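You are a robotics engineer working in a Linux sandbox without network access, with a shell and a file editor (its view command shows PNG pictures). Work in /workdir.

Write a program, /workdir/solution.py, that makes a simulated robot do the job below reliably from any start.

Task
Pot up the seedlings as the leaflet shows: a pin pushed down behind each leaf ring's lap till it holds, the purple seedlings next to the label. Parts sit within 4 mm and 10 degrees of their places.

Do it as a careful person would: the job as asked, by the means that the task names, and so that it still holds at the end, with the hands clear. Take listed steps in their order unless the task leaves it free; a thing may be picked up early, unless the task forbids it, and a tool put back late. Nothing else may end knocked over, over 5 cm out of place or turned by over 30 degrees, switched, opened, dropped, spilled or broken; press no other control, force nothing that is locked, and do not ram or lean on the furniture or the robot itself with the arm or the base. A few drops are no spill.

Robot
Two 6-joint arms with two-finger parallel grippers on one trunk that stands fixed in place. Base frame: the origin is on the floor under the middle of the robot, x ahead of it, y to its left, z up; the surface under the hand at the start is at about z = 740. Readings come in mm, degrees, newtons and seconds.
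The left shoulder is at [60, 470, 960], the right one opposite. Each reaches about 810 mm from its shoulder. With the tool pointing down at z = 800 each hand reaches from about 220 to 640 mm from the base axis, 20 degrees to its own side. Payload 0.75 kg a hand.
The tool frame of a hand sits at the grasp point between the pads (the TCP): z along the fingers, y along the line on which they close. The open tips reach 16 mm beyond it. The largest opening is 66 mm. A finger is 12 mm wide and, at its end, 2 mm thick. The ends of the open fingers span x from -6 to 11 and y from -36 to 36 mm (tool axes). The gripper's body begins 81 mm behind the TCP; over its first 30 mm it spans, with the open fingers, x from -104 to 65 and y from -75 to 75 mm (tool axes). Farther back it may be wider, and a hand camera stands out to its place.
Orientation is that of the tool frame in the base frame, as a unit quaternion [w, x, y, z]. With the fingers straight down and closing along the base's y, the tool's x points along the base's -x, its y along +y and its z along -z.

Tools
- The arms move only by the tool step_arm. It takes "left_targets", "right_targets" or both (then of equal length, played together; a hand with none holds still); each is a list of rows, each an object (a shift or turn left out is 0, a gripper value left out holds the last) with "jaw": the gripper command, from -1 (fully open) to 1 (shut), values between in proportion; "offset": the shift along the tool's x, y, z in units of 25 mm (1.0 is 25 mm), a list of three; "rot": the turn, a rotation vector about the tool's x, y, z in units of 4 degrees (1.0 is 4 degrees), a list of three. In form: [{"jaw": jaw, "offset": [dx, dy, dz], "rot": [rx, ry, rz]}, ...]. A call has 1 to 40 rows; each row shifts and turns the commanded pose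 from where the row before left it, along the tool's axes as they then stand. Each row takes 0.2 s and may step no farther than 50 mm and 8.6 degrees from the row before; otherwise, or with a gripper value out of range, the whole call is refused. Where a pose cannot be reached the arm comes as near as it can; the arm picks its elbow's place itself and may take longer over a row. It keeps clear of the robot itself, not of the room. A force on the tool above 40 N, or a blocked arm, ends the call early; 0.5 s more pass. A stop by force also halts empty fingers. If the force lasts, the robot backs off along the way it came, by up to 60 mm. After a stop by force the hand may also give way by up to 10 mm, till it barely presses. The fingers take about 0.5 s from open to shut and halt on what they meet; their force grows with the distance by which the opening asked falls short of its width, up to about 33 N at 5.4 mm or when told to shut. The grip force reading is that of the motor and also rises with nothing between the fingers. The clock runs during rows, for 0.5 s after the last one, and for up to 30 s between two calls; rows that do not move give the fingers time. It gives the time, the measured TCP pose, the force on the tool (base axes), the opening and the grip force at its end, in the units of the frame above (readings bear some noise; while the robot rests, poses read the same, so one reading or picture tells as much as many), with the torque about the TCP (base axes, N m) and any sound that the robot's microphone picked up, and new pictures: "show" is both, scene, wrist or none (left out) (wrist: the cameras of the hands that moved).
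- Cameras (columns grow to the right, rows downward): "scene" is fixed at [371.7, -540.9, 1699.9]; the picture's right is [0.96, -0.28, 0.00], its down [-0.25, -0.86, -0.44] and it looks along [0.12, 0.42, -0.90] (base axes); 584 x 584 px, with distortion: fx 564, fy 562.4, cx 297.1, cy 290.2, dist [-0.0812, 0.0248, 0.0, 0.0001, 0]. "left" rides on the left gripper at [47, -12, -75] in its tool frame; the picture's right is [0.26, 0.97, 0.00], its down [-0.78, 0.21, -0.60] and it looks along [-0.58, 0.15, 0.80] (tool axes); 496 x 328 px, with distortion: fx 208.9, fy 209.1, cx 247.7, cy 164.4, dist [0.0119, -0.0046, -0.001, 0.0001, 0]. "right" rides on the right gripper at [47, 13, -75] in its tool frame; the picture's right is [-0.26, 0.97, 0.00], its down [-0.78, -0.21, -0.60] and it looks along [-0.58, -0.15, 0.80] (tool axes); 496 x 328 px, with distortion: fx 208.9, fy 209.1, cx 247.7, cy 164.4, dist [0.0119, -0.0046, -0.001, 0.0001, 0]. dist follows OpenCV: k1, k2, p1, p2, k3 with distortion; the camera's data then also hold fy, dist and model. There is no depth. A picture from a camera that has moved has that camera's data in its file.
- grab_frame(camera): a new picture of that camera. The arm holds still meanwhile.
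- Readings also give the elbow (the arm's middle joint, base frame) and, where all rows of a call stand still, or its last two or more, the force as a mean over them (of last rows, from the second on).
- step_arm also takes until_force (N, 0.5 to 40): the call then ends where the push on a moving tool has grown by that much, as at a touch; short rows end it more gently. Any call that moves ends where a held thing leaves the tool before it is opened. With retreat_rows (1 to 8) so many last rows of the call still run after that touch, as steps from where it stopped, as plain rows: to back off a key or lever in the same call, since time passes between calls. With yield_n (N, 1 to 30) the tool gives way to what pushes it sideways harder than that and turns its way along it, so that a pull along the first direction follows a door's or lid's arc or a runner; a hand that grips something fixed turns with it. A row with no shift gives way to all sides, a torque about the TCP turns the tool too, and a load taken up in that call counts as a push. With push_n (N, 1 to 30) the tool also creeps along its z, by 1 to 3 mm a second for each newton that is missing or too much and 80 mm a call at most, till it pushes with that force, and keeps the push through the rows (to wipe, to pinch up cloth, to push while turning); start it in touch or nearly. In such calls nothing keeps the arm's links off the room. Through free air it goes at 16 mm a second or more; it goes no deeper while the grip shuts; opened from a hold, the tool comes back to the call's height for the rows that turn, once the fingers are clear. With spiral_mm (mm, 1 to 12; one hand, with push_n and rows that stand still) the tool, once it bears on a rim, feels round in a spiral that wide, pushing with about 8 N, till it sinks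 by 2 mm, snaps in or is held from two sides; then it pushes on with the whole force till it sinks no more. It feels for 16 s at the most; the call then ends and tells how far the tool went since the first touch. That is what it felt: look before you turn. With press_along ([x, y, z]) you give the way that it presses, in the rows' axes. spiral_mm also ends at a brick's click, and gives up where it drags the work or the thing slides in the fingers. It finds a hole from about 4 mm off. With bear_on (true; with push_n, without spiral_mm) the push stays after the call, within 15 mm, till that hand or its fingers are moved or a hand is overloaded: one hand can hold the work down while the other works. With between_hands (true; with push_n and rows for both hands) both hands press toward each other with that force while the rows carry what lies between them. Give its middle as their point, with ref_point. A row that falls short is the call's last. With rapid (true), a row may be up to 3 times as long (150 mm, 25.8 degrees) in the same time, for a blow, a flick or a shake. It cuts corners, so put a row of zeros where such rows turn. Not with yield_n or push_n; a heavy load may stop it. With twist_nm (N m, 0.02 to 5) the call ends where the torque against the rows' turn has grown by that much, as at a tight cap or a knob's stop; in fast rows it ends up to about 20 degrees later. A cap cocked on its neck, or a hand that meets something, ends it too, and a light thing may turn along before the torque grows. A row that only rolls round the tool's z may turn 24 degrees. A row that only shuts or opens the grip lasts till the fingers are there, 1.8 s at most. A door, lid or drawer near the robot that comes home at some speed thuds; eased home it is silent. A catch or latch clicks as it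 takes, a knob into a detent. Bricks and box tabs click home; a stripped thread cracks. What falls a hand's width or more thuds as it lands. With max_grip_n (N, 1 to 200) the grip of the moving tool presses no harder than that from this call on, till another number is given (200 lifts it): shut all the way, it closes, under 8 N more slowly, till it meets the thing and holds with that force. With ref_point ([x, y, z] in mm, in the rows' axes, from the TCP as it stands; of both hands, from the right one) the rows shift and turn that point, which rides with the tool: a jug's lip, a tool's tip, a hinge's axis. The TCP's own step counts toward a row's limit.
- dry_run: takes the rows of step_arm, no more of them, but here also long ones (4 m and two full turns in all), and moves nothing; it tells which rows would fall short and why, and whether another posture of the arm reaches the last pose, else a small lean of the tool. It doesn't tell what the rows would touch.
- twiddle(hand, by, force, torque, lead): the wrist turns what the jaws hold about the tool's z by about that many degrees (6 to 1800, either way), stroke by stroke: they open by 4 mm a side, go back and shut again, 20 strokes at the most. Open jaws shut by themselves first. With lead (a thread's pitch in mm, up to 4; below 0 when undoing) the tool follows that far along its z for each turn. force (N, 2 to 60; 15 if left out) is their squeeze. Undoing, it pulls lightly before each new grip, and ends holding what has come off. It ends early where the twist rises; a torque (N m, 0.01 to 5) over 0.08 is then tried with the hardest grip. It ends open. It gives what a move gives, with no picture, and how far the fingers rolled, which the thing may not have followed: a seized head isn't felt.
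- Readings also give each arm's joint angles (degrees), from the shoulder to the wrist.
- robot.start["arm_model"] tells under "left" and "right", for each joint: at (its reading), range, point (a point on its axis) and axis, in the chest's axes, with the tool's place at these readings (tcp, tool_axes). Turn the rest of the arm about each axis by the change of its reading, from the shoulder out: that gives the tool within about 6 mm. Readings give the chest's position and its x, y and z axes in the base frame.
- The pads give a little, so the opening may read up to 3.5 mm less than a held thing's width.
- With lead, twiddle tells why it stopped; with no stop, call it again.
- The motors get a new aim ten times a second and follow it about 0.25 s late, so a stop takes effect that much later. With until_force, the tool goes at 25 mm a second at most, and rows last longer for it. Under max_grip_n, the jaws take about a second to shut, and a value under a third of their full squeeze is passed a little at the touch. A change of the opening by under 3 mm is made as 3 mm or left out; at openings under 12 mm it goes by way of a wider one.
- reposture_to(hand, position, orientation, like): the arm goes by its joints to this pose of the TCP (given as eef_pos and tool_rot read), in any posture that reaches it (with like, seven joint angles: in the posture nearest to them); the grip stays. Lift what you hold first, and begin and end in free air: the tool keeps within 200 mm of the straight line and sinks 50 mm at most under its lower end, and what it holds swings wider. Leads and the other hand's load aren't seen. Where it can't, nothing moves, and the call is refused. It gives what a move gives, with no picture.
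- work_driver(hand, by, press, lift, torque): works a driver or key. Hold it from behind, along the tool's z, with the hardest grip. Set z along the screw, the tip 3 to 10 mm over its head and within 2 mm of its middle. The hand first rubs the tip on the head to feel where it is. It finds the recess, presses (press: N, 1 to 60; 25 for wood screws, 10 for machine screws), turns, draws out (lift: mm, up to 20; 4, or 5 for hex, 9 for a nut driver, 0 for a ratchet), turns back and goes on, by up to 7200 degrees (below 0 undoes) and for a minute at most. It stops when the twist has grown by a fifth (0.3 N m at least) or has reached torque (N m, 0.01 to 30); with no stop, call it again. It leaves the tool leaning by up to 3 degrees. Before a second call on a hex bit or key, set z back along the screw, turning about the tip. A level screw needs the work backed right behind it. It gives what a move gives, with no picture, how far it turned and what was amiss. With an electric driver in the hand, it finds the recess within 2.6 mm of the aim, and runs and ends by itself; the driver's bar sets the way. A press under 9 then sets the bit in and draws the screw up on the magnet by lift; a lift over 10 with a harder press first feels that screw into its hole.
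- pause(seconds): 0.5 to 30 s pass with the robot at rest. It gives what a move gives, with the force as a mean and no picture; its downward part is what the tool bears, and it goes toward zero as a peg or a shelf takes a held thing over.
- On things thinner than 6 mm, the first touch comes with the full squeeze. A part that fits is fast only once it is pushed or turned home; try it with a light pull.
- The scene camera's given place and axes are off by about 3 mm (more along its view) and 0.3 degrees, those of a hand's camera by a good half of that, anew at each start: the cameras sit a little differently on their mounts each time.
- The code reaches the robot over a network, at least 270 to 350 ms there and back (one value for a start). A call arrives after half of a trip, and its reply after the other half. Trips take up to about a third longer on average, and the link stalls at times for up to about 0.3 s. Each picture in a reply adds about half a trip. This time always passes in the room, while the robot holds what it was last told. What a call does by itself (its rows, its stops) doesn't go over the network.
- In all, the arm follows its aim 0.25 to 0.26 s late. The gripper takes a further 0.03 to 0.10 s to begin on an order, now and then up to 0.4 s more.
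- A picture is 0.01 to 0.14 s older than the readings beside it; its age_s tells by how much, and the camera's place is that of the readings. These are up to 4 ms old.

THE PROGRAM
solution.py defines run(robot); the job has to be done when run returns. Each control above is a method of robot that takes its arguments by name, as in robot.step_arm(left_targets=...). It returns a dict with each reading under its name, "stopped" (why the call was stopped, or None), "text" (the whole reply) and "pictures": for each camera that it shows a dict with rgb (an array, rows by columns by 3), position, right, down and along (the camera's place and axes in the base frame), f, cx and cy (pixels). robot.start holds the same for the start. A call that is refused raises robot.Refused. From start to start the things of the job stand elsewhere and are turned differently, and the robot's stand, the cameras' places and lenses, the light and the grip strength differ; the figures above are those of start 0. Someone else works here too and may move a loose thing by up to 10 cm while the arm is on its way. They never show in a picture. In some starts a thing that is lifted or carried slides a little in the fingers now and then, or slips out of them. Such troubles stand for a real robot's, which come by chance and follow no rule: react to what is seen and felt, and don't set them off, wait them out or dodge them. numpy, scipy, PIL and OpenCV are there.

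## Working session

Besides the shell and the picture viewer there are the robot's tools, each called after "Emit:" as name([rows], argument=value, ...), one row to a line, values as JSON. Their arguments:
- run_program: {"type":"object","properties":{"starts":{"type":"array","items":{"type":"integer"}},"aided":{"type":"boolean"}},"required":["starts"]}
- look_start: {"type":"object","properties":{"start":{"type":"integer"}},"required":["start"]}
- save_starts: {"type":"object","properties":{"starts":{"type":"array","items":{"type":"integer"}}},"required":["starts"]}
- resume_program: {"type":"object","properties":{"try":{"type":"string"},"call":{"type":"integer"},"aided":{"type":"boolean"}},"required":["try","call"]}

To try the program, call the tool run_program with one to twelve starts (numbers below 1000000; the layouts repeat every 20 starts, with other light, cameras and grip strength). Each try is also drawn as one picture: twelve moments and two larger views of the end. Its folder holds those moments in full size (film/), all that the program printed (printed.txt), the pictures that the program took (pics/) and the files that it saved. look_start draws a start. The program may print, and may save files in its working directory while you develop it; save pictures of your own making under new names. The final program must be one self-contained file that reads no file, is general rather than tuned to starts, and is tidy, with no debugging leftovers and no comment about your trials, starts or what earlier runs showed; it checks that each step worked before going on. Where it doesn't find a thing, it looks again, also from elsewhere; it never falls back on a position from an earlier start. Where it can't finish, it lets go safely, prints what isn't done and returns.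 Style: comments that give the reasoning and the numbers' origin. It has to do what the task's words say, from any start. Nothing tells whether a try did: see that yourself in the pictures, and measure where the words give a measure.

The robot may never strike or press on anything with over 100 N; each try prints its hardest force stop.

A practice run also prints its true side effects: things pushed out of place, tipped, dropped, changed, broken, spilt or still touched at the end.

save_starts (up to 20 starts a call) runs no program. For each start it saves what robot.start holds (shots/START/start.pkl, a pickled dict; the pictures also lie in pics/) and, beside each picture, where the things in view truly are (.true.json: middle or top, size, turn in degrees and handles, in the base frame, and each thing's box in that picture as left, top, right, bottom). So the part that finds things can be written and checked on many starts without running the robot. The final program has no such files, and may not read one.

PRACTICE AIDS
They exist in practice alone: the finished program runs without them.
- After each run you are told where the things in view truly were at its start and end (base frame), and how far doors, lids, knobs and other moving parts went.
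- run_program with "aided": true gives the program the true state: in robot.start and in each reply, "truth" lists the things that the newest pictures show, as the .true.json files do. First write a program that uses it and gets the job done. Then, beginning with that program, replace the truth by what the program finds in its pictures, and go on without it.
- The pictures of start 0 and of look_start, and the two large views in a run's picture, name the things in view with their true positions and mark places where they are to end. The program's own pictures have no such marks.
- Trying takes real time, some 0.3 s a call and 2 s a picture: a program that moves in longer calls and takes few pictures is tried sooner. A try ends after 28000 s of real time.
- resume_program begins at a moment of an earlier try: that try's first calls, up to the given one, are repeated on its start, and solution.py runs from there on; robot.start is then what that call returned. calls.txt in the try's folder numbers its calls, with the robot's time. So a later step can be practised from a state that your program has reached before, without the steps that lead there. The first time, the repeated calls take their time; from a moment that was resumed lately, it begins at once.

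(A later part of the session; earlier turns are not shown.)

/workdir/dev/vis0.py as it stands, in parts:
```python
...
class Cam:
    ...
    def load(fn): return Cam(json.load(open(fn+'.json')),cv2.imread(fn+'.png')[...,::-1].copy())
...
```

Emit:
run_program(starts=[63,64,65,67,68,69,70,71,72,73])

```text
start 63: the program ran to its end; ended at 1102 s after 429 calls; force stops 1, the hardest at 40 N; side effects: pot ring broken; picture: runs/062_start63/film.png
truly, at the start (base frame, mm): black potting tray middle [438.0, 24.0, 757.0], turned -89.0 degrees; rolled leaf ring middle [322.0, 385.0, 765.0], turned -80.0 degrees; green plug seedling middle [345.0, -215.0, 789.0], turned -90.0 degrees; rolled leaf ring middle [316.0, 309.0, 765.0], turned -135.0 degrees; green plug seedling middle [460.0, -295.0, 789.0], turned -90.0 degrees; rolled leaf ring middle [406.0, 376.0, 765.0], turned -35.0 degrees; green plug seedling middle [345.0, -375.0, 789.0], turned -90.0 degrees; rolled leaf ring middle [398.0, 300.0, 765.0], turned -90.0 degrees; purple plug seedling middle [460.0, -215.0, 789.0], turned -90.0 degrees; purple plug seedling middle [351.0, -280.0, 789.0], turned 151.0 degrees; rolled leaf ring middle [481.0, 291.0, 765.0], turned -60.0 degrees; purple plug seedling middle [460.0, -375.0, 789.0], turned -90.0 degrees; yellow row label middle [551.0, -275.0, 789.0], turned -90.0 degrees; palm rib pin middle [311.0, 230.0, 768.0], turned 175.0 degrees; palm rib pin middle [355.0, 226.0, 768.0], turned 175.0 degrees; palm rib pin middle [399.0, 223.0, 768.0], turned 175.0 degrees
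truly, at the end (base frame, mm): black potting tray middle [374.0, 60.0, 757.0], turned -179.0 degrees; rolled leaf ring middle [444.0, 111.0, 770.0], turned 169.0 degrees; green plug seedling middle [345.0, -215.0, 789.0], turned -90.0 degrees; rolled leaf ring middle [374.0, 103.0, 776.0], turned 119.0 degrees; rolled leaf ring middle [375.0, 37.0, 771.0], turned 178.0 degrees; green plug seedling middle [345.0, -375.0, 789.0], turned -90.0 degrees; rolled leaf ring middle [306.0, 37.0, 771.0], turned 180.0 degrees; purple plug seedling middle [460.0, -215.0, 789.0], turned -90.0 degrees; rolled leaf ring middle [304.0, 107.0, 771.0], turned -179.0 degrees; purple plug seedling middle [351.0, -280.0, 789.0], turned 151.0 degrees; rolled leaf ring middle [444.0, 38.0, 771.0], turned 176.0 degrees; purple plug seedling middle [460.0, -375.0, 789.0], turned -90.0 degrees; yellow row label middle [551.0, -275.0, 789.0], turned -90.0 degrees; palm rib pin middle [306.0, 55.0, 786.0], turned -135.0 degrees; palm rib pin middle [376.0, 55.0, 787.0], turned -139.0 degrees; palm rib pin middle [445.0, 56.0, 786.0], turned -143.0 degrees
pin 6: the pin is no longer in the hand
pin 6: the pin is not seen clearly in the hand
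pin 6: the tray is not seen
pin 6: the pin is no longer in the hand
pin 6: no pin is found
pin 6: no pin is found
Giving up: no pin is found
Not done: pin 6, seedling 1, seedling 2, seedling 3, seedling 4, seedling 5, seedling 6, label 1, last look 1

start 64: the program ran to its end; ended at 1487 s after 554 calls; force stops 0; side effects: none; picture: runs/062_start64/film.png
truly, at the start (base frame, mm): black potting tray middle [436.0, 53.0, 757.0], turned -99.0 degrees; rolled leaf ring middle [341.0, 435.0, 765.0], turned -81.0 degrees; green plug seedling middle [316.0, -167.0, 789.0], turned -86.0 degrees; rolled leaf ring middle [334.0, 360.0, 765.0], turned -136.0 degrees; green plug seedling middle [436.0, -239.0, 789.0], turned -86.0 degrees; rolled leaf ring middle [425.0, 426.0, 765.0], turned -36.0 degrees; green plug seedling middle [327.0, -326.0, 789.0], turned -86.0 degrees; rolled leaf ring middle [416.0, 350.0, 765.0], turned -91.0 degrees; purple plug seedling middle [431.0, -159.0, 789.0], turned -86.0 degrees; rolled leaf ring middle [507.0, 421.0, 765.0], turned -116.0 degrees; purple plug seedling middle [321.0, -247.0, 789.0], turned -86.0 degrees; rolled leaf ring middle [499.0, 341.0, 765.0], turned -61.0 degrees; purple plug seedling middle [441.0, -336.0, 789.0], turned 143.0 degrees; yellow row label middle [525.0, -213.0, 789.0], turned -86.0 degrees; palm rib pin middle [329.0, 281.0, 768.0], turned 175.0 degrees; parts board middle [406.0, -241.0, 754.0], turned -86.0 degrees
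truly, at the end (base frame, mm): black potting tray middle [389.0, 69.0, 757.0], turned -178.0 degrees; rolled leaf ring middle [388.0, 116.0, 771.0], turned 179.0 degrees; green plug seedling middle [458.0, 116.0, 795.0], turned -178.0 degrees; rolled leaf ring middle [457.0, 118.0, 771.0], turned 178.0 degrees; green plug seedling middle [318.0, 112.0, 795.0], turned -177.0 degrees; rolled leaf ring middle [389.0, 48.0, 771.0], turned -179.0 degrees; green plug seedling middle [388.0, 114.0, 795.0], turned -177.0 degrees; rolled leaf ring middle [320.0, 45.0, 771.0], turned -179.0 degrees; purple plug seedling middle [389.0, 44.0, 795.0], turned -179.0 degrees; rolled leaf ring middle [317.0, 114.0, 771.0], turned -179.0 degrees; purple plug seedling middle [460.0, 46.0, 795.0], turned -178.0 degrees; rolled leaf ring middle [459.0, 48.0, 771.0], turned -180.0 degrees; purple plug seedling middle [321.0, 43.0, 795.0], turned -178.0 degrees; yellow row label middle [391.0, -4.0, 795.0], turned 2.0 degrees; palm rib pin middle [388.0, 66.0, 786.0], turned -141.0 degrees; palm rib pin middle [458.0, 136.0, 786.0], turned -154.0 degrees
ring 6: the ring is no longer where it was
All six seedlings are potted up, and the label is in.

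start 65: the program ran to its end; ended at 1371 s after 511 calls; force stops 0; side effects: none; picture: runs/062_start65/film.png
truly, at the start (base frame, mm): black potting tray middle [521.0, 111.0, 757.0], turned -88.0 degrees; rolled leaf ring middle [385.0, 466.0, 765.0], turned -75.0 degrees; green plug seedling middle [413.0, -126.0, 789.0], turned -97.0 degrees; rolled leaf ring middle [385.0, 391.0, 765.0], turned -130.0 degrees; green plug seedling middle [518.0, -218.0, 789.0], turned -97.0 degrees; rolled leaf ring middle [469.0, 464.0, 765.0], turned -30.0 degrees; green plug seedling middle [395.0, -304.0, 789.0], turned 26.0 degrees; rolled leaf ring middle [468.0, 388.0, 765.0], turned -85.0 degrees; purple plug seedling middle [527.0, -139.0, 789.0], turned -97.0 degrees; rolled leaf ring middle [551.0, 467.0, 765.0], turned -110.0 degrees; purple plug seedling middle [404.0, -205.0, 789.0], turned -97.0 degrees; rolled leaf ring middle [551.0, 386.0, 765.0], turned -55.0 degrees; purple plug seedling middle [509.0, -298.0, 789.0], turned -97.0 degrees; yellow row label middle [611.0, -209.0, 789.0], turned -97.0 degrees; parts board middle [488.0, -215.0, 754.0], turned -97.0 degrees; parts board middle [505.0, 396.0, 786.0], turned -90.0 degrees
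truly, at the end (base frame, mm): black potting tray middle [437.0, 116.0, 757.0], turned -178.0 degrees; rolled leaf ring middle [506.0, 166.0, 771.0], turned 178.0 degrees; green plug seedling middle [506.0, 162.0, 795.0], turned -177.0 degrees; rolled leaf ring middle [435.0, 163.0, 771.0], turned -180.0 degrees; green plug seedling middle [367.0, 158.0, 795.0], turned -177.0 degrees; rolled leaf ring middle [438.0, 94.0, 771.0], turned -176.0 degrees; green plug seedling middle [436.0, 162.0, 795.0], turned -176.0 degrees; rolled leaf ring middle [368.0, 92.0, 771.0], turned -178.0 degrees; purple plug seedling middle [508.0, 93.0, 795.0], turned 180.0 degrees; rolled leaf ring middle [367.0, 161.0, 771.0], turned -179.0 degrees; purple plug seedling middle [368.0, 90.0, 795.0], turned -178.0 degrees; rolled leaf ring middle [507.0, 96.0, 771.0], turned -175.0 degrees; purple plug seedling middle [438.0, 91.0, 795.0], turned -177.0 degrees; yellow row label middle [439.0, 41.0, 795.0], turned 1.0 degrees; palm rib pin middle [437.0, 112.0, 786.0], turned -29.0 degrees; palm rib pin middle [507.0, 184.0, 786.0], turned -164.0 degrees
All six seedlings are potted up, and the label is in.

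start 67: the program ran to its end; ended at 1494 s after 579 calls; force stops 0; side effects: none; picture: runs/062_start67/film.png
truly, at the start (base frame, mm): black potting tray middle [519.0, 131.0, 757.0], turned -92.0 degrees; rolled leaf ring middle [364.0, 513.0, 765.0], turned -73.0 degrees; green plug seedling middle [395.0, -65.0, 789.0], turned -90.0 degrees; rolled leaf ring middle [368.0, 438.0, 765.0], turned -128.0 degrees; green plug seedling middle [510.0, -145.0, 789.0], turned -90.0 degrees; rolled leaf ring middle [449.0, 515.0, 765.0], turned -28.0 degrees; green plug seedling middle [395.0, -225.0, 789.0], turned -90.0 degrees; rolled leaf ring middle [450.0, 439.0, 765.0], turned -83.0 degrees; purple plug seedling middle [524.0, -83.0, 789.0], turned -62.0 degrees; purple plug seedling middle [395.0, -145.0, 789.0], turned -90.0 degrees; rolled leaf ring middle [534.0, 441.0, 765.0], turned -53.0 degrees; purple plug seedling middle [510.0, -225.0, 789.0], turned -90.0 degrees; yellow row label middle [601.0, -125.0, 789.0], turned -90.0 degrees; parts board middle [480.0, -145.0, 754.0], turned -90.0 degrees; parts board middle [487.0, 449.0, 786.0], turned -88.0 degrees
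truly, at the end (base frame, mm): black potting tray middle [434.0, 147.0, 757.0], turned -178.0 degrees; rolled leaf ring middle [502.0, 197.0, 771.0], turned -179.0 degrees; green plug seedling middle [362.0, 190.0, 795.0], turned -176.0 degrees; rolled leaf ring middle [432.0, 195.0, 771.0], turned 180.0 degrees; green plug seedling middle [432.0, 192.0, 795.0], turned -176.0 degrees; rolled leaf ring middle [434.0, 124.0, 771.0], turned -178.0 degrees; green plug seedling middle [501.0, 194.0, 795.0], turned -177.0 degrees; rolled leaf ring middle [365.0, 122.0, 771.0], turned -180.0 degrees; purple plug seedling middle [504.0, 123.0, 795.0], turned -178.0 degrees; rolled leaf ring middle [362.0, 192.0, 771.0], turned -174.0 degrees; purple plug seedling middle [365.0, 120.0, 795.0], turned -179.0 degrees; rolled leaf ring middle [505.0, 127.0, 771.0], turned -179.0 degrees; purple plug seedling middle [434.0, 122.0, 795.0], turned -177.0 degrees; yellow row label middle [437.0, 71.0, 795.0], turned 1.0 degrees; palm rib pin middle [433.0, 142.0, 786.0], turned -165.0 degrees; palm rib pin middle [501.0, 215.0, 786.0], turned -161.0 degrees
ring 5: the ring is no longer in the hand
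ring 5: the ring is no longer in the hand
pin 4: the pin has missed the gap behind the lap
All six seedlings are potted up, and the label is in.

start 68: the program ran to its end; ended at 1439 s after 527 calls; force stops 0; side effects: none; picture: runs/062_start68/film.png
truly, at the start (base frame, mm): black potting tray middle [530.0, -11.0, 757.0], turned -101.0 degrees; rolled leaf ring middle [361.0, 370.0, 765.0], turned -77.0 degrees; green plug seedling middle [399.0, -222.0, 789.0], turned -95.0 degrees; rolled leaf ring middle [359.0, 295.0, 765.0], turned -132.0 degrees; green plug seedling middle [506.0, -313.0, 789.0], turned -95.0 degrees; rolled leaf ring middle [445.0, 366.0, 765.0], turned -32.0 degrees; green plug seedling middle [384.0, -382.0, 789.0], turned -95.0 degrees; rolled leaf ring middle [442.0, 290.0, 765.0], turned -87.0 degrees; purple plug seedling middle [522.0, -254.0, 789.0], turned -95.0 degrees; rolled leaf ring middle [527.0, 367.0, 765.0], turned -112.0 degrees; purple plug seedling middle [392.0, -302.0, 789.0], turned -95.0 degrees; rolled leaf ring middle [525.0, 286.0, 765.0], turned -57.0 degrees; purple plug seedling middle [499.0, -392.0, 789.0], turned -95.0 degrees; yellow row label middle [599.0, -301.0, 789.0], turned -95.0 degrees; parts board middle [476.0, -310.0, 754.0], turned -95.0 degrees; parts board middle [479.0, 297.0, 786.0], turned -92.0 degrees
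truly, at the end (base frame, mm): black potting tray middle [432.0, 71.0, 757.0], turned -179.0 degrees; rolled leaf ring middle [501.0, 119.0, 771.0], turned -177.0 degrees; green plug seedling middle [501.0, 117.0, 795.0], turned -178.0 degrees; rolled leaf ring middle [431.0, 118.0, 771.0], turned 177.0 degrees; green plug seedling middle [362.0, 113.0, 795.0], turned 179.0 degrees; rolled leaf ring middle [503.0, 50.0, 771.0], turned -179.0 degrees; green plug seedling middle [432.0, 116.0, 795.0], turned -177.0 degrees; rolled leaf ring middle [362.0, 48.0, 771.0], turned -176.0 degrees; purple plug seedling middle [362.0, 47.0, 795.0], turned 180.0 degrees; rolled leaf ring middle [361.0, 116.0, 771.0], turned 173.0 degrees; purple plug seedling middle [503.0, 46.0, 795.0], turned -178.0 degrees; rolled leaf ring middle [433.0, 49.0, 771.0], turned -180.0 degrees; purple plug seedling middle [432.0, 45.0, 795.0], turned 179.0 degrees; yellow row label middle [434.0, -2.0, 795.0], turned 1.0 degrees; palm rib pin middle [433.0, 66.0, 786.0], turned -143.0 degrees; palm rib pin middle [500.0, 137.0, 786.0], turned -152.0 degrees
All six seedlings are potted up, and the label is in.

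start 69: the program ran to its end; ended at 1103 s after 422 calls; force stops 0; side effects: none; picture: runs/062_start69/film.png
truly, at the start (base frame, mm): black potting tray middle [477.0, 103.0, 757.0], turned -100.0 degrees; rolled leaf ring middle [320.0, 481.0, 765.0], turned -74.0 degrees; green plug seedling middle [345.0, -115.0, 789.0], turned -90.0 degrees; rolled leaf ring middle [322.0, 405.0, 765.0], turned -129.0 degrees; green plug seedling middle [460.0, -195.0, 789.0], turned -90.0 degrees; rolled leaf ring middle [404.0, 481.0, 765.0], turned -29.0 degrees; green plug seedling middle [345.0, -275.0, 789.0], turned -90.0 degrees; rolled leaf ring middle [405.0, 405.0, 765.0], turned -84.0 degrees; purple plug seedling middle [460.0, -115.0, 789.0], turned -90.0 degrees; rolled leaf ring middle [486.0, 486.0, 765.0], turned -109.0 degrees; purple plug seedling middle [345.0, -195.0, 789.0], turned -90.0 degrees; rolled leaf ring middle [488.0, 406.0, 765.0], turned -54.0 degrees; purple plug seedling middle [460.0, -275.0, 789.0], turned -90.0 degrees; yellow row label middle [551.0, -175.0, 789.0], turned -90.0 degrees; parts board middle [430.0, -195.0, 754.0], turned -90.0 degrees
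truly, at the end (base frame, mm): black potting tray middle [389.0, 84.0, 757.0], turned -178.0 degrees; rolled leaf ring middle [458.0, 133.0, 771.0], turned 180.0 degrees; green plug seedling middle [316.0, 100.0, 793.0], turned -177.0 degrees; rolled leaf ring middle [387.0, 131.0, 771.0], turned 179.0 degrees; green plug seedling middle [460.0, -195.0, 789.0], turned -90.0 degrees; rolled leaf ring middle [390.0, 62.0, 771.0], turned -177.0 degrees; green plug seedling middle [345.0, -275.0, 789.0], turned -90.0 degrees; rolled leaf ring middle [320.0, 59.0, 771.0], turned -178.0 degrees; purple plug seedling middle [390.0, 59.0, 795.0], turned -178.0 degrees; rolled leaf ring middle [317.0, 117.0, 781.0], turned -177.0 degrees; purple plug seedling middle [460.0, 61.0, 795.0], turned -178.0 degrees; rolled leaf ring middle [460.0, 63.0, 771.0], turned -174.0 degrees; purple plug seedling middle [321.0, 58.0, 795.0], turned -177.0 degrees; yellow row label middle [551.0, -175.0, 789.0], turned -90.0 degrees; palm rib pin middle [320.0, 77.0, 786.0], turned -141.0 degrees; palm rib pin middle [390.0, 80.0, 786.0], turned -138.0 degrees
seedling 4: the seedling is not seen in its place
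Giving up: the seedling is not seen in its place
Not done: seedling 4, seedling 5, seedling 6, label 1, last look 1

start 70: the program ran to its end; ended at 1505 s after 563 calls; force stops 0; side effects: none; picture: runs/062_start70/film.png
truly, at the start (base frame, mm): black potting tray middle [408.0, 19.0, 757.0], turned -91.0 degrees; rolled leaf ring middle [282.0, 391.0, 765.0], turned -81.0 degrees; green plug seedling middle [281.0, -239.0, 789.0], turned -83.0 degrees; rolled leaf ring middle [274.0, 316.0, 765.0], turned -136.0 degrees; green plug seedling middle [405.0, -304.0, 789.0], turned -83.0 degrees; rolled leaf ring middle [365.0, 380.0, 765.0], turned -36.0 degrees; green plug seedling middle [287.0, -411.0, 789.0], turned -171.0 degrees; rolled leaf ring middle [356.0, 305.0, 765.0], turned -91.0 degrees; purple plug seedling middle [395.0, -225.0, 789.0], turned -83.0 degrees; rolled leaf ring middle [447.0, 374.0, 765.0], turned -116.0 degrees; purple plug seedling middle [291.0, -319.0, 789.0], turned -83.0 degrees; rolled leaf ring middle [438.0, 294.0, 765.0], turned -61.0 degrees; purple plug seedling middle [415.0, -384.0, 789.0], turned -83.0 degrees; yellow row label middle [493.0, -273.0, 789.0], turned -83.0 degrees; palm rib pin middle [268.0, 237.0, 768.0], turned 174.0 degrees; parts board middle [375.0, -308.0, 754.0], turned -83.0 degrees
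truly, at the end (base frame, mm): black potting tray middle [334.0, 33.0, 757.0], turned -179.0 degrees; rolled leaf ring middle [404.0, 81.0, 771.0], turned -179.0 degrees; green plug seedling middle [404.0, 79.0, 795.0], turned 179.0 degrees; rolled leaf ring middle [334.0, 81.0, 771.0], turned -179.0 degrees; green plug seedling middle [264.0, 78.0, 795.0], turned -178.0 degrees; rolled leaf ring middle [334.0, 10.0, 771.0], turned -178.0 degrees; green plug seedling middle [334.0, 79.0, 795.0], turned -180.0 degrees; rolled leaf ring middle [264.0, 11.0, 771.0], turned -178.0 degrees; purple plug seedling middle [264.0, 8.0, 795.0], turned -179.0 degrees; rolled leaf ring middle [263.0, 80.0, 771.0], turned -178.0 degrees; purple plug seedling middle [405.0, 8.0, 795.0], turned -179.0 degrees; rolled leaf ring middle [404.0, 10.0, 771.0], turned 176.0 degrees; purple plug seedling middle [334.0, 9.0, 795.0], turned -180.0 degrees; yellow row label middle [335.0, -41.0, 795.0], turned 0.0 degrees; palm rib pin middle [334.0, 28.0, 786.0], turned -135.0 degrees; palm rib pin middle [405.0, 28.0, 786.0], turned -142.0 degrees
All six seedlings are potted up, and the label is in.

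start 71: the program ran to its end; ended at 1444 s after 553 calls; force stops 0; side effects: none; picture: runs/062_start71/film.png
truly, at the start (base frame, mm): black potting tray middle [437.0, -2.0, 757.0], turned -97.0 degrees; rolled leaf ring middle [326.0, 367.0, 765.0], turned -75.0 degrees; green plug seedling middle [336.0, -233.0, 789.0], turned -80.0 degrees; rolled leaf ring middle [326.0, 291.0, 765.0], turned -130.0 degrees; green plug seedling middle [464.0, -291.0, 789.0], turned -80.0 degrees; rolled leaf ring middle [410.0, 365.0, 765.0], turned -30.0 degrees; green plug seedling middle [365.0, -391.0, 789.0], turned -80.0 degrees; rolled leaf ring middle [409.0, 289.0, 765.0], turned -85.0 degrees; purple plug seedling middle [449.0, -212.0, 789.0], turned -80.0 degrees; rolled leaf ring middle [492.0, 368.0, 765.0], turned -110.0 degrees; purple plug seedling middle [351.0, -312.0, 789.0], turned -80.0 degrees; rolled leaf ring middle [492.0, 288.0, 765.0], turned -55.0 degrees; purple plug seedling middle [478.0, -370.0, 789.0], turned -80.0 degrees; yellow row label middle [550.0, -255.0, 789.0], turned -80.0 degrees; parts board middle [434.0, -297.0, 754.0], turned -80.0 degrees; seed cloth middle [627.0, -500.0, 764.0], its own corners [[528.0, -481.0, 754.0], [602.0, -509.0, 741.0], [719.0, -518.0, 741.0], [619.0, -460.0, 778.0]], 14% lying open
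truly, at the end (base frame, mm): black potting tray middle [371.0, 69.0, 757.0], turned -180.0 degrees; rolled leaf ring middle [441.0, 117.0, 771.0], turned 180.0 degrees; green plug seedling middle [442.0, 116.0, 795.0], turned -178.0 degrees; rolled leaf ring middle [441.0, 47.0, 771.0], turned 179.0 degrees; rolled leaf ring middle [372.0, 47.0, 771.0], turned 178.0 degrees; green plug seedling middle [372.0, 115.0, 795.0], turned -179.0 degrees; rolled leaf ring middle [301.0, 46.0, 771.0], turned 179.0 degrees; purple plug seedling middle [442.0, 44.0, 795.0], turned 179.0 degrees; rolled leaf ring middle [370.0, 117.0, 771.0], turned 180.0 degrees; purple plug seedling middle [302.0, 44.0, 795.0], turned -179.0 degrees; purple plug seedling middle [372.0, 44.0, 795.0], turned -179.0 degrees; yellow row label middle [371.0, -4.0, 795.0], turned 0.0 degrees; palm rib pin middle [372.0, 65.0, 786.0], turned -139.0 degrees; palm rib pin middle [441.0, 135.0, 786.0], turned -141.0 degrees; parts board middle [434.0, -297.0, 754.0], turned -80.0 degrees; parts board middle [444.0, 299.0, 786.0], turned -91.0 degrees
All six seedlings are potted up, and the label is in.

start 72: the program ran to its end; ended at 1432 s after 531 calls; force stops 0; side effects: none; picture: runs/062_start72/film.png
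truly, at the start (base frame, mm): black potting tray middle [480.0, 97.0, 757.0], turned -74.0 degrees; rolled leaf ring middle [366.0, 470.0, 765.0], turned -74.0 degrees; green plug seedling middle [386.0, -106.0, 789.0], turned 162.0 degrees; rolled leaf ring middle [367.0, 394.0, 765.0], turned -129.0 degrees; green plug seedling middle [507.0, -204.0, 789.0], turned -94.0 degrees; rolled leaf ring middle [450.0, 469.0, 765.0], turned -29.0 degrees; green plug seedling middle [386.0, -275.0, 789.0], turned -94.0 degrees; rolled leaf ring middle [450.0, 393.0, 765.0], turned -84.0 degrees; purple plug seedling middle [513.0, -124.0, 789.0], turned -94.0 degrees; rolled leaf ring middle [532.0, 473.0, 765.0], turned -109.0 degrees; purple plug seedling middle [392.0, -195.0, 789.0], turned -94.0 degrees; rolled leaf ring middle [533.0, 392.0, 765.0], turned -54.0 degrees; purple plug seedling middle [501.0, -284.0, 789.0], turned -94.0 degrees; yellow row label middle [599.0, -191.0, 789.0], turned -94.0 degrees; palm rib pin middle [371.0, 315.0, 768.0], turned -179.0 degrees; palm rib pin middle [415.0, 315.0, 768.0], turned -179.0 degrees
truly, at the end (base frame, mm): black potting tray middle [431.0, 101.0, 757.0], turned -179.0 degrees; rolled leaf ring middle [501.0, 149.0, 771.0], turned -180.0 degrees; green plug seedling middle [428.0, 148.0, 795.0], turned -172.0 degrees; rolled leaf ring middle [430.0, 150.0, 771.0], turned 180.0 degrees; green plug seedling middle [361.0, 145.0, 795.0], turned -178.0 degrees; rolled leaf ring middle [431.0, 79.0, 771.0], turned 178.0 degrees; green plug seedling middle [502.0, 147.0, 795.0], turned -178.0 degrees; rolled leaf ring middle [361.0, 78.0, 771.0], turned 178.0 degrees; purple plug seedling middle [431.0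, 77.0, 795.0], turned -179.0 degrees; rolled leaf ring middle [502.0, 80.0, 771.0], turned -179.0 degrees; purple plug seedling middle [502.0, 77.0, 795.0], turned -179.0 degrees; rolled leaf ring middle [362.0, 149.0, 771.0], turned -180.0 degrees; purple plug seedling middle [361.0, 76.0, 795.0], turned -179.0 degrees; yellow row label middle [432.0, 26.0, 795.0], turned 0.0 degrees; palm rib pin middle [432.0, 97.0, 786.0], turned -155.0 degrees; palm rib pin middle [501.0, 167.0, 786.0], turned -156.0 degrees
ring 3: the ring is no longer where it was
All six seedlings are potted up, and the label is in.

start 73: the program ran to its end; ended at 1403 s after 514 calls; force stops 0; side effects: none; picture: runs/062_start73/film.png
truly, at the start (base frame, mm): black potting tray middle [473.0, -17.0, 757.0], turned -76.0 degrees; rolled leaf ring middle [385.0, 361.0, 765.0], turned -78.0 degrees; green plug seedling middle [388.0, -249.0, 789.0], turned 59.0 degrees; rolled leaf ring middle [381.0, 285.0, 765.0], turned -133.0 degrees; green plug seedling middle [501.0, -313.0, 789.0], turned -89.0 degrees; rolled leaf ring middle [469.0, 355.0, 765.0], turned -33.0 degrees; green plug seedling middle [388.0, -395.0, 789.0], turned -89.0 degrees; rolled leaf ring middle [464.0, 279.0, 765.0], turned -88.0 degrees; purple plug seedling middle [499.0, -233.0, 789.0], turned -89.0 degrees; rolled leaf ring middle [551.0, 354.0, 765.0], turned -113.0 degrees; purple plug seedling middle [386.0, -315.0, 789.0], turned -89.0 degrees; rolled leaf ring middle [547.0, 274.0, 765.0], turned -58.0 degrees; purple plug seedling middle [502.0, -393.0, 789.0], turned -89.0 degrees; yellow row label middle [591.0, -291.0, 789.0], turned -89.0 degrees; parts board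 middle [471.0, -314.0, 754.0], turned -89.0 degrees; seed cloth middle [677.0, -500.0, 764.0], its own corners [[578.0, -481.0, 754.0], [652.0, -509.0, 741.0], [769.0, -518.0, 741.0], [669.0, -460.0, 778.0]], 14% lying open
truly, at the end (base frame, mm): black potting tray middle [430.0, 58.0, 757.0], turned -177.0 degrees; rolled leaf ring middle [498.0, 108.0, 771.0], turned 179.0 degrees; green plug seedling middle [498.0, 107.0, 795.0], turned -178.0 degrees; rolled leaf ring middle [428.0, 106.0, 771.0], turned -180.0 degrees; green plug seedling middle [358.0, 101.0, 795.0], turned -176.0 degrees; rolled leaf ring middle [431.0, 35.0, 771.0], turned -178.0 degrees; green plug seedling middle [427.0, 103.0, 795.0], turned -176.0 degrees; rolled leaf ring middle [361.0, 33.0, 771.0], turned -177.0 degrees; purple plug seedling middle [432.0, 33.0, 795.0], turned -177.0 degrees; rolled leaf ring middle [358.0, 103.0, 771.0], turned -177.0 degrees; purple plug seedling middle [501.0, 35.0, 795.0], turned -179.0 degrees; rolled leaf ring middle [501.0, 39.0, 771.0], turned -180.0 degrees; purple plug seedling middle [362.0, 31.0, 795.0], turned -178.0 degrees; yellow row label middle [435.0, -17.0, 795.0], turned 2.0 degrees; palm rib pin middle [431.0, 53.0, 786.0], turned -138.0 degrees; palm rib pin middle [501.0, 56.0, 786.0], turned -146.0 degrees
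All six seedlings are potted up, and the label is in.
```

```bash
cd /workdir; ls runs/062_start63 runs/062_start63/film; ls runs/062_start63/pics | wc -l; ls runs/062_start63/pics | tail -5; head -c 900 runs/062_start63/pics/$(ls runs/062_start63/pics | grep json | tail -1); echo; sed -n '300,330p' runs/062_start63/calls.txt
```

```text
runs/062_start63:
calls.txt
film
film.png
pics
printed.txt
solution.py

runs/062_start63/film:
00_0s.png
01_47s.png
02_83s.png
03_138s.png
04_198s.png
05_257s.png
06_365s.png
07_454s.png
08_625s.png
09_860s.png
10_958s.png
11_1102s.png
356
467_left.png
468_left.json
468_left.png
479_left.json
479_left.png
{"position": [394.1, 158.2, 911.4], "right": [0.7165, 0.6953, -0.0567], "down": [0.5805, -0.5492, 0.6013], "along": [0.3869, -0.4638, -0.7971], "f": 208.9, "cx": 247.7, "cy": 164.4, "fy": 209.1, "dist": [0.0119, -0.0046, -0.001, 0.0001, 0], "model": "radial", "age_s": 0.048}
300 726.0 s step_arm
301 728.1 s step_arm
302 729.7 s step_arm
303 733.2 s step_arm
304 735.4 s step_arm
305 736.4 s reposture_to
306 738.8 s step_arm
307 743.5 s step_arm
308 750.5 s step_arm
309 755.2 s step_arm
310 759.1 s step_arm
311 763.6 s step_arm
312 768.4 s step_arm
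313 770.5 s step_arm
314 772.3 s step_arm
315 776.7 s step_arm
316 781.0 s step_arm
317 783.7 s step_arm
318 786.8 s step_arm
319 789.8 s step_arm
320 794.4 s step_arm
321 797.8 s step_arm
322 799.8 s step_arm
323 801.8 s step_arm
324 803.4 s step_arm
325 805.0 s step_arm
326 807.4 s step_arm
327 809.0 s step_arm
328 811.3 s step_arm
329 815.4 s step_arm
330 818.2 s step_arm
```

View /workdir/runs/062_start63/film.png

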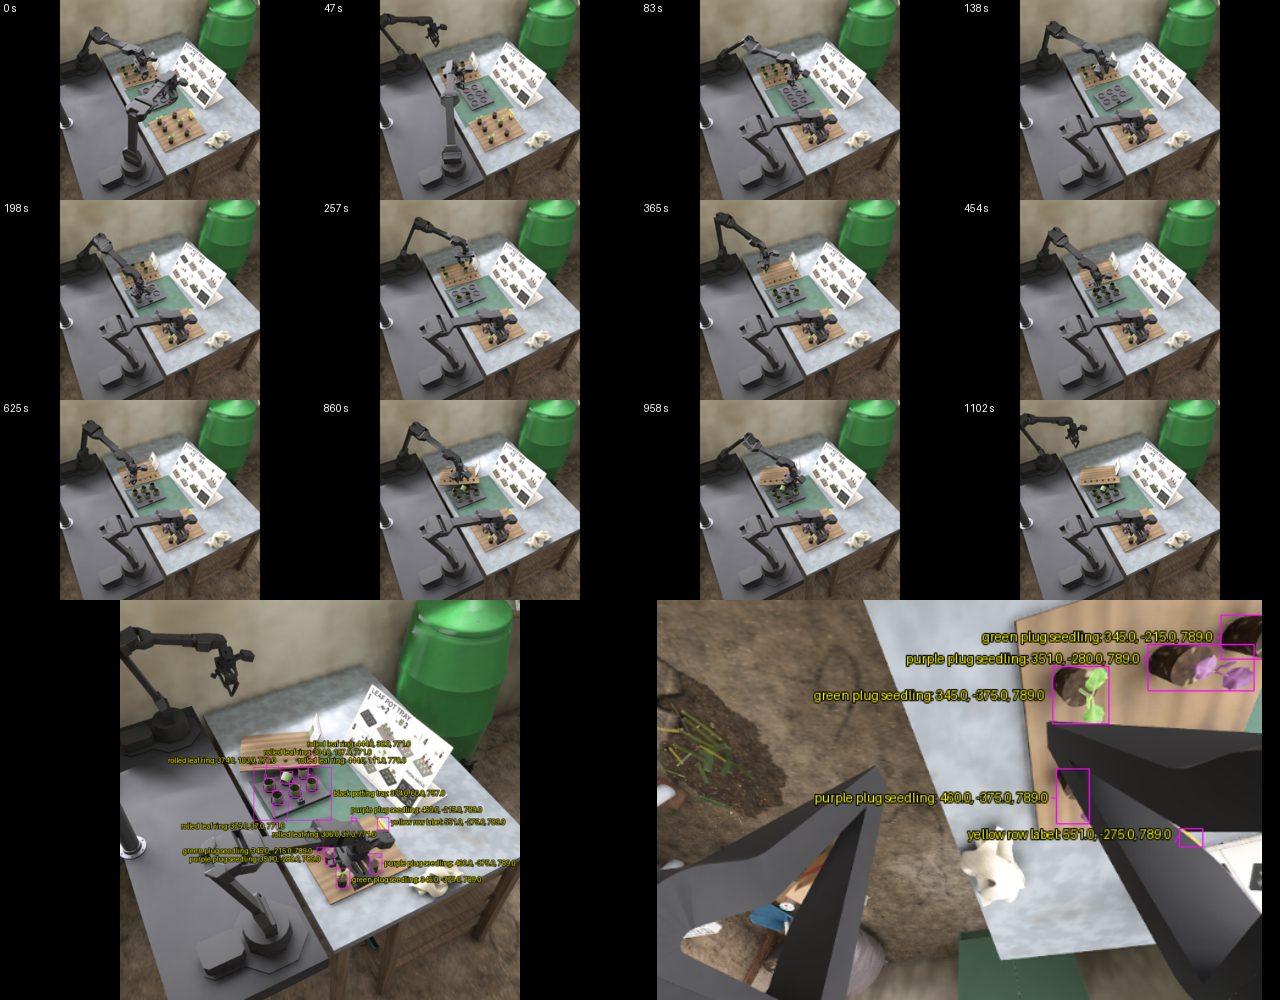

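```bash
cd /workdir && cat > dev/pics.py <<'E'
import sys,glob,cv2,json,numpy as np
run,a,b=sys.argv[1],int(sys.argv[2]),int(sys.argv[3]);sc=float(sys.argv[4]) if len(sys.argv)>4 else 0.66;cols=int(sys.argv[5]) if len(sys.argv)>5 else 4
ims=[]
for f in sorted(glob.glob(f'/workdir/runs/{run}/pics/*.png')):
    n=int(f.split('/')[-1][:3])
    if a<=n<=b:
        im=cv2.resize(cv2.imread(f),None,fx=sc,fy=sc,interpolation=cv2.INTER_AREA if sc<1 else cv2.INTER_CUBIC);j=json.load(open(f[:-3]+'json'))
        cv2.putText(im,f"{n} {np.round(j['position']).astype(int)}",(3,14),0,.45,(0,255,255));ims.append(im)
while len(ims)%cols: ims.append(np.zeros_like(ims[0]))
cv2.imwrite('/workdir/tmp/a.png',np.vstack([np.hstack(ims[i:i+cols]) for i in range(0,len(ims),cols)]));print(len(ims))
E
ls runs/062_start63/pics | grep png | cut -c1-3 | awk '$1>310' | tr '\n' ' '; grep -v step_arm runs/062_start63/calls.txt | tr '\n' ';'; python3 dev/pics.py 062_start63 335 392
```

```text
314 323 324 329 330 332 333 336 337 338 342 343 344 345 346 347 351 352 353 354 355 356 357 358 359 361 362 363 364 365 366 367 374 375 377 378 379 380 381 382 383 384 385 386 387 388 389 391 392 393 394 395 403 404 405 406 407 409 417 418 419 420 421 433 434 435 436 437 438 439 440 441 442 443 444 445 446 448 449 450 451 452 453 454 455 456 463 464 465 467 468 479 1 2.2 s reposture_to;2 4.0 s reposture_to;44 182.1 s reposture_to;61 224.8 s reposture_to;78 269.6 s reposture_to;95 311.5 s reposture_to;118 365.7 s reposture_to;135 407.2 s reposture_to;291 700.4 s reposture_to;305 736.4 s reposture_to;411 1054.6 s reposture_to;44
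```

View /workdir/tmp/a.png

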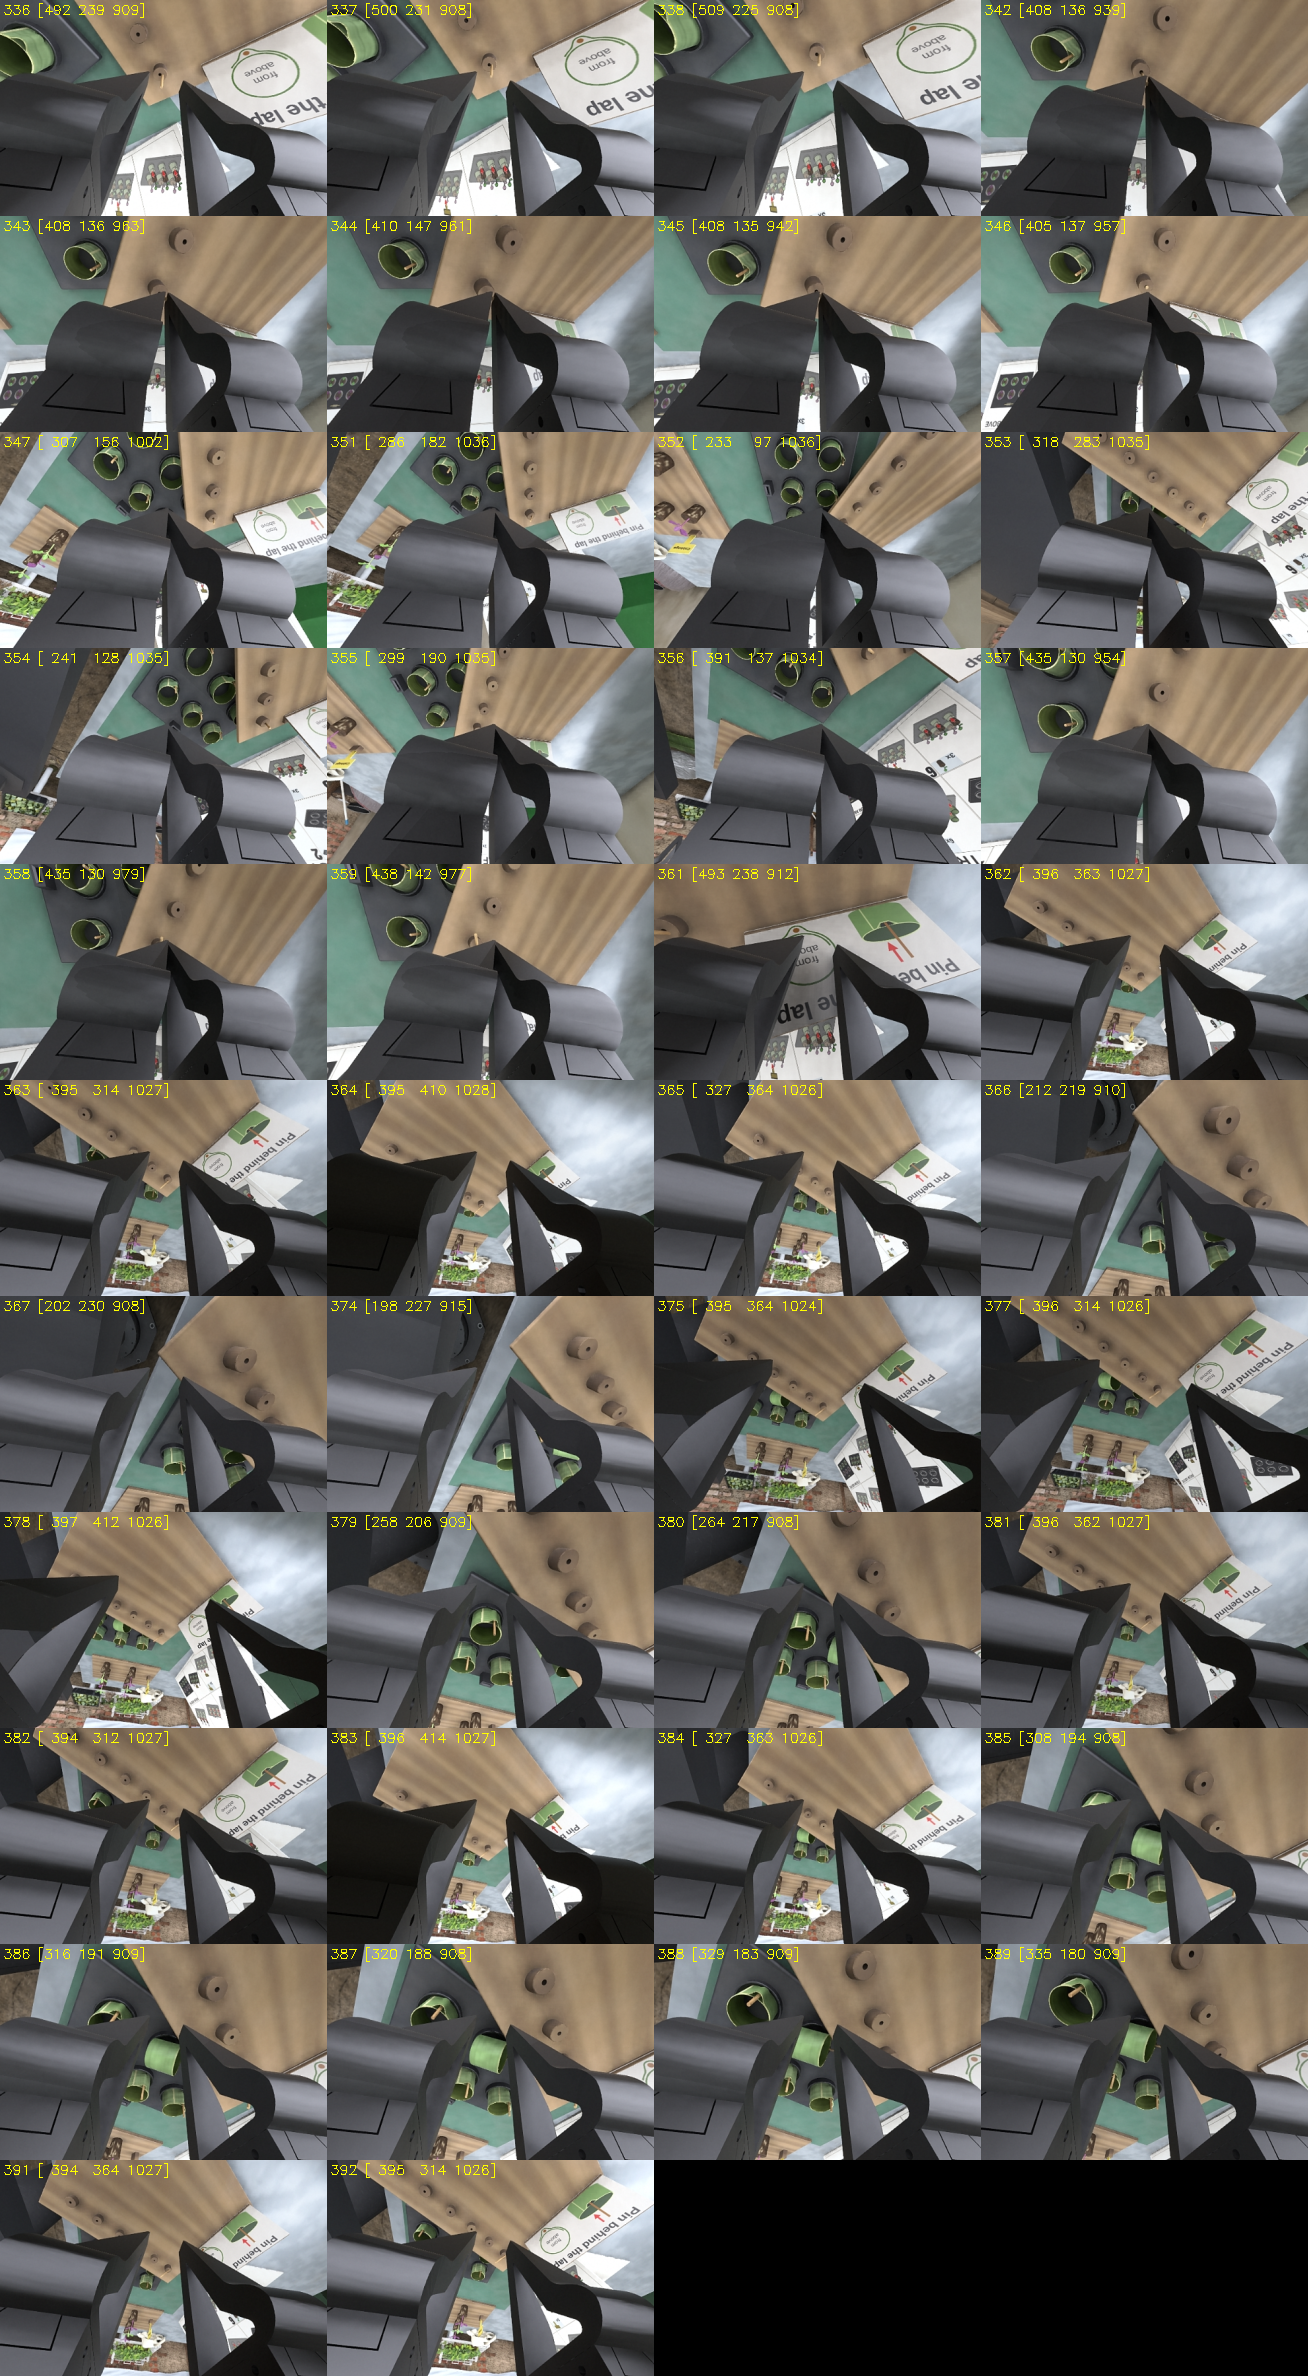

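```bash
cd /workdir && python3 dev/pics.py 062_start63 323 338 0.8 3; sed -n '320,343p' runs/062_start63/calls.txt | cut -d' ' -f1,2 | tr '\n' ';'; cat src/s6_pin.py
```

```text
9
320 794.4;321 797.8;322 799.8;323 801.8;324 803.4;325 805.0;326 807.4;327 809.0;328 811.3;329 815.4;330 818.2;331 821.3;332 826.5;333 829.7;334 834.1;335 836.7;336 839.9;337 842.9;338 847.5;339 850.7;340 853.9;341 857.1;342 860.2;343 864.6;class Pin(Part):
    """Its frame lies at its blunt end, z up along it."""

    NAME, HEIGHT, RADIUS, PERIOD = "pin", 40.0, 1.5, 1
    IN_HAND = np.array([4.0, 0.0, 7.0])  # the pads hold its last 9 mm; 18 stay above the ring
    FACINGS = (165, 150, 135)  # the lap beside it, so the camera sees best where the pocket is narrow
    OPENING, GRIP, CARRY = 24.0, (0.0, 200), 865.0
    LOOK, HOVERS = 35.0, (54.0, 30.0)
    DEPTH = 22.0  # of its point under the ring's rim when it snaps in

    def hulls(self):
        return [self.point(np.r_[circle((0, 0, 0), 2, 6), circle((0, 0, -self.HEIGHT), 2, 6)])]

    def streak(self, view, images, tops, along):
        """For the pin with its blunt end at each of some places: how far it stands out from both sides, that far along it."""
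        points = (tops - np.multiply.outer(along, self.axes[:, 2])[:, None])
        side = 3.2 * unit(np.cross(self.axes[:, 2], points - view.eye))
        profiles = np.array([view.read(image, [points, points + side, points - side]) for image in images])
        return (profiles[:, 0] - profiles[:, 1:].max(1)).max(0)

    def fit(self, view):
        """The pin in its holder, or None: a streak that is brighter or yellower than wood, and ends at the right height."""
        images = [cv2.GaussianBlur(view.rgb @ np.float32(mix), (0, 0), 0.5) / view.around
                  for mix in ([0.2, 0.2, 0.2], [0.65, 0.35, -0.8])]
        tops = view.plan(view.light, self.place, self.place[2], 9, 0.5)[2].reshape(-1, 3)
        shaft, beyond = (self.streak(view, images, tops, along) for along in (np.linspace(1, 15, 6), [-3, -6]))
        score = (shaft.mean(0) - beyond.clip(0).mean(0)) * view.sees(tops)
        return self.put(tops[score.argmax()], self.axes) if score.max() > 5 else None  # bare wood gives 3, a pin 9 or more

    def locate(self, view, gripped=False):
        return self.fit_held(view) if gripped else self.fit(view)

    def fit_held(self, view):
        """The pin in the hand, from where its streak ends and the outline there. None if it isn't seen.

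        One picture can't tell how far it sticks out, so that is taken as it was.
        """
        held = self.within(view.tool)
        image = 0.7 * view.warmth - 0.6 * view.greenness + 0.4 * view.light  # pale orange against tray, mat and leaf

        def body(values):
            top = held.place + [0, values[2] - held.place[1], 0]
            up = unit(top - [*values[:2], held.foot[2]])
            front = unit(np.cross(held.axes[:, 1], up))
            return held.put(top, np.c_[front, np.cross(up, front), up]).carried(view.tool)

        def outline(values):
            pin, curves = body(values), []
            side = unit(np.cross(pin.axes[:, 2], pin.place - view.eye))
            for sign, kind in (-1, "rise"), (1, "fall"):
                shaft, neck, point = (pin.foot + up * pin.axes[:, 2] + sign * radius * side
                                      for up, radius in ((20, self.RADIUS), (7, self.RADIUS), (0, 0.2)))
                curves += [Curve(line(a, b, 8), image, kind, 8, view.whole) for a, b in ((shaft, neck), (neck, point))]
            return curves

        # Light and shade change along the pin, so any clear streak counts the same.
        feet = np.array([[x, y, held.foot[2]] for x in np.arange(-6, 22, 0.5) for y in np.arange(-3, 3.1, 0.5)])
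        tops = view.tool.point(feet - held.foot + held.place)
        shaft, beyond = (np.tanh(self.streak(view, [image], tops, self.HEIGHT + along).clip(0) / 30).mean(0)
                         for along in (np.linspace(-13, -3, 5), np.linspace(1, 9, 5)))
        x, y, _ = feet[(shaft - beyond).argmax()]
        fit = Fit(view, outline, [x, y, y], [1, 1, 1], (2, 1.5, 1.5))
        pin = body(fit.values)
        pin.match = fit
        return pin if fit.share > 0.5 and (shaft - beyond).max() > 0.4 else None
```

View /workdir/tmp/a.png

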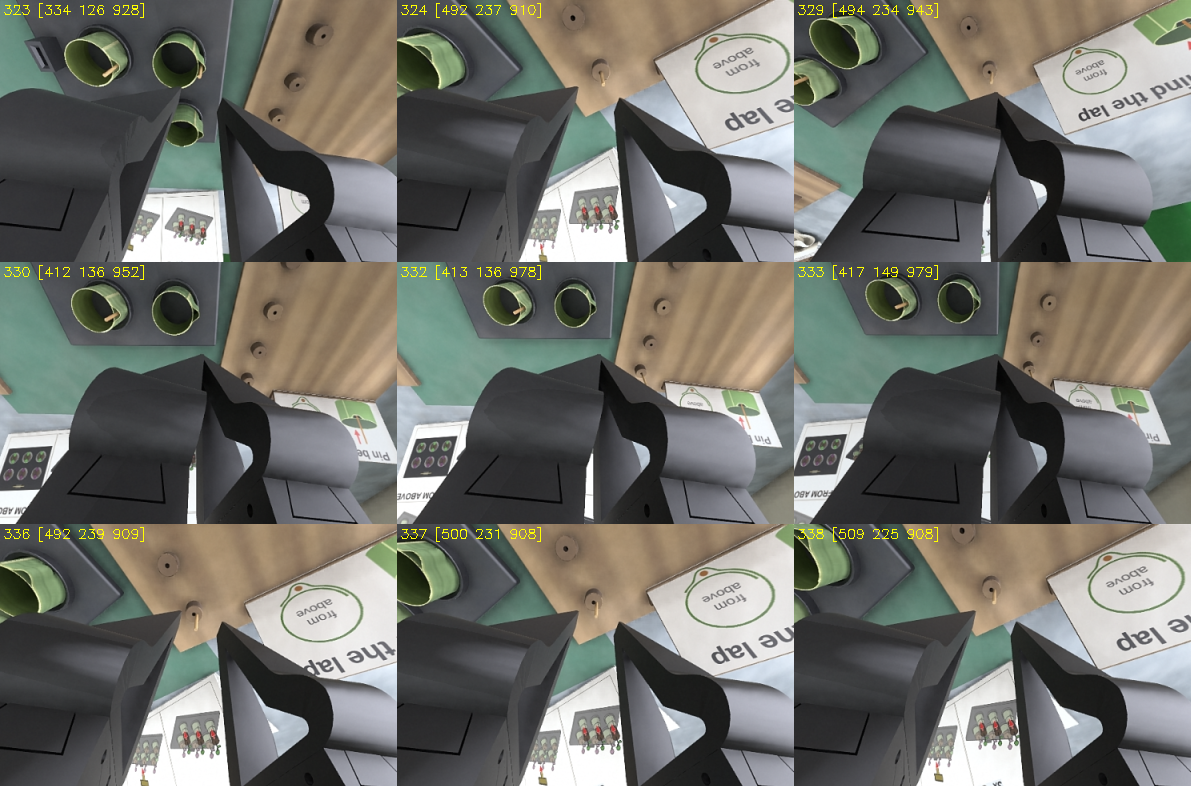

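```bash
cd /workdir && sed -n '274,306p' runs/062_start63/calls.txt | awk '{printf "%s %.1f; ",$1,$2-p;p=$2}'; python3 dev/pics.py 062_start69 455 480 0.8 3;  ls runs/062_start69/pics | grep png | tail -16| tr '\n' ' '; tail -32 runs/062_start69/calls.txt | awk '{printf "%s %.1f; ",$1,$2-p;p=$2}'
```

```text
274 665.7; 275 1.2; 276 1.2; 277 1.2; 278 1.2; 279 2.5; 280 2.2; 281 5.0; 282 2.0; 283 2.0; 284 1.6; 285 2.4; 286 2.1; 287 3.4; 288 2.1; 289 1.8; 290 1.8; 291 1.0; 292 4.2; 293 3.4; 294 3.2; 295 1.9; 296 1.9; 297 2.4; 298 4.6; 299 2.2; 300 1.8; 301 2.1; 302 1.6; 303 3.5; 304 2.2; 305 1.0; 306 2.4; 9
419_left.png 430_left.png 432_right.png 433_right.png 438_right.png 443_right.png 445_left.png 449_left.png 450_left.png 455_left.png 456_left.png 463_left.png 464_left.png 469_left.png 470_left.png 471_left.png 391 991.0; 392 1.6; 393 2.7; 394 9.0; 395 6.3; 396 2.1; 397 2.4; 398 3.8; 399 5.4; 400 2.4; 401 2.2; 402 1.9; 403 4.2; 404 1.7; 405 2.6; 406 5.9; 407 2.1; 408 2.7; 409 1.8; 410 3.5; 411 8.9; 412 1.3; 413 2.4; 414 3.2; 415 1.7; 416 3.6; 417 1.6; 418 2.7; 419 6.5; 420 6.6; 421 7.1; 422 2.1; 
```

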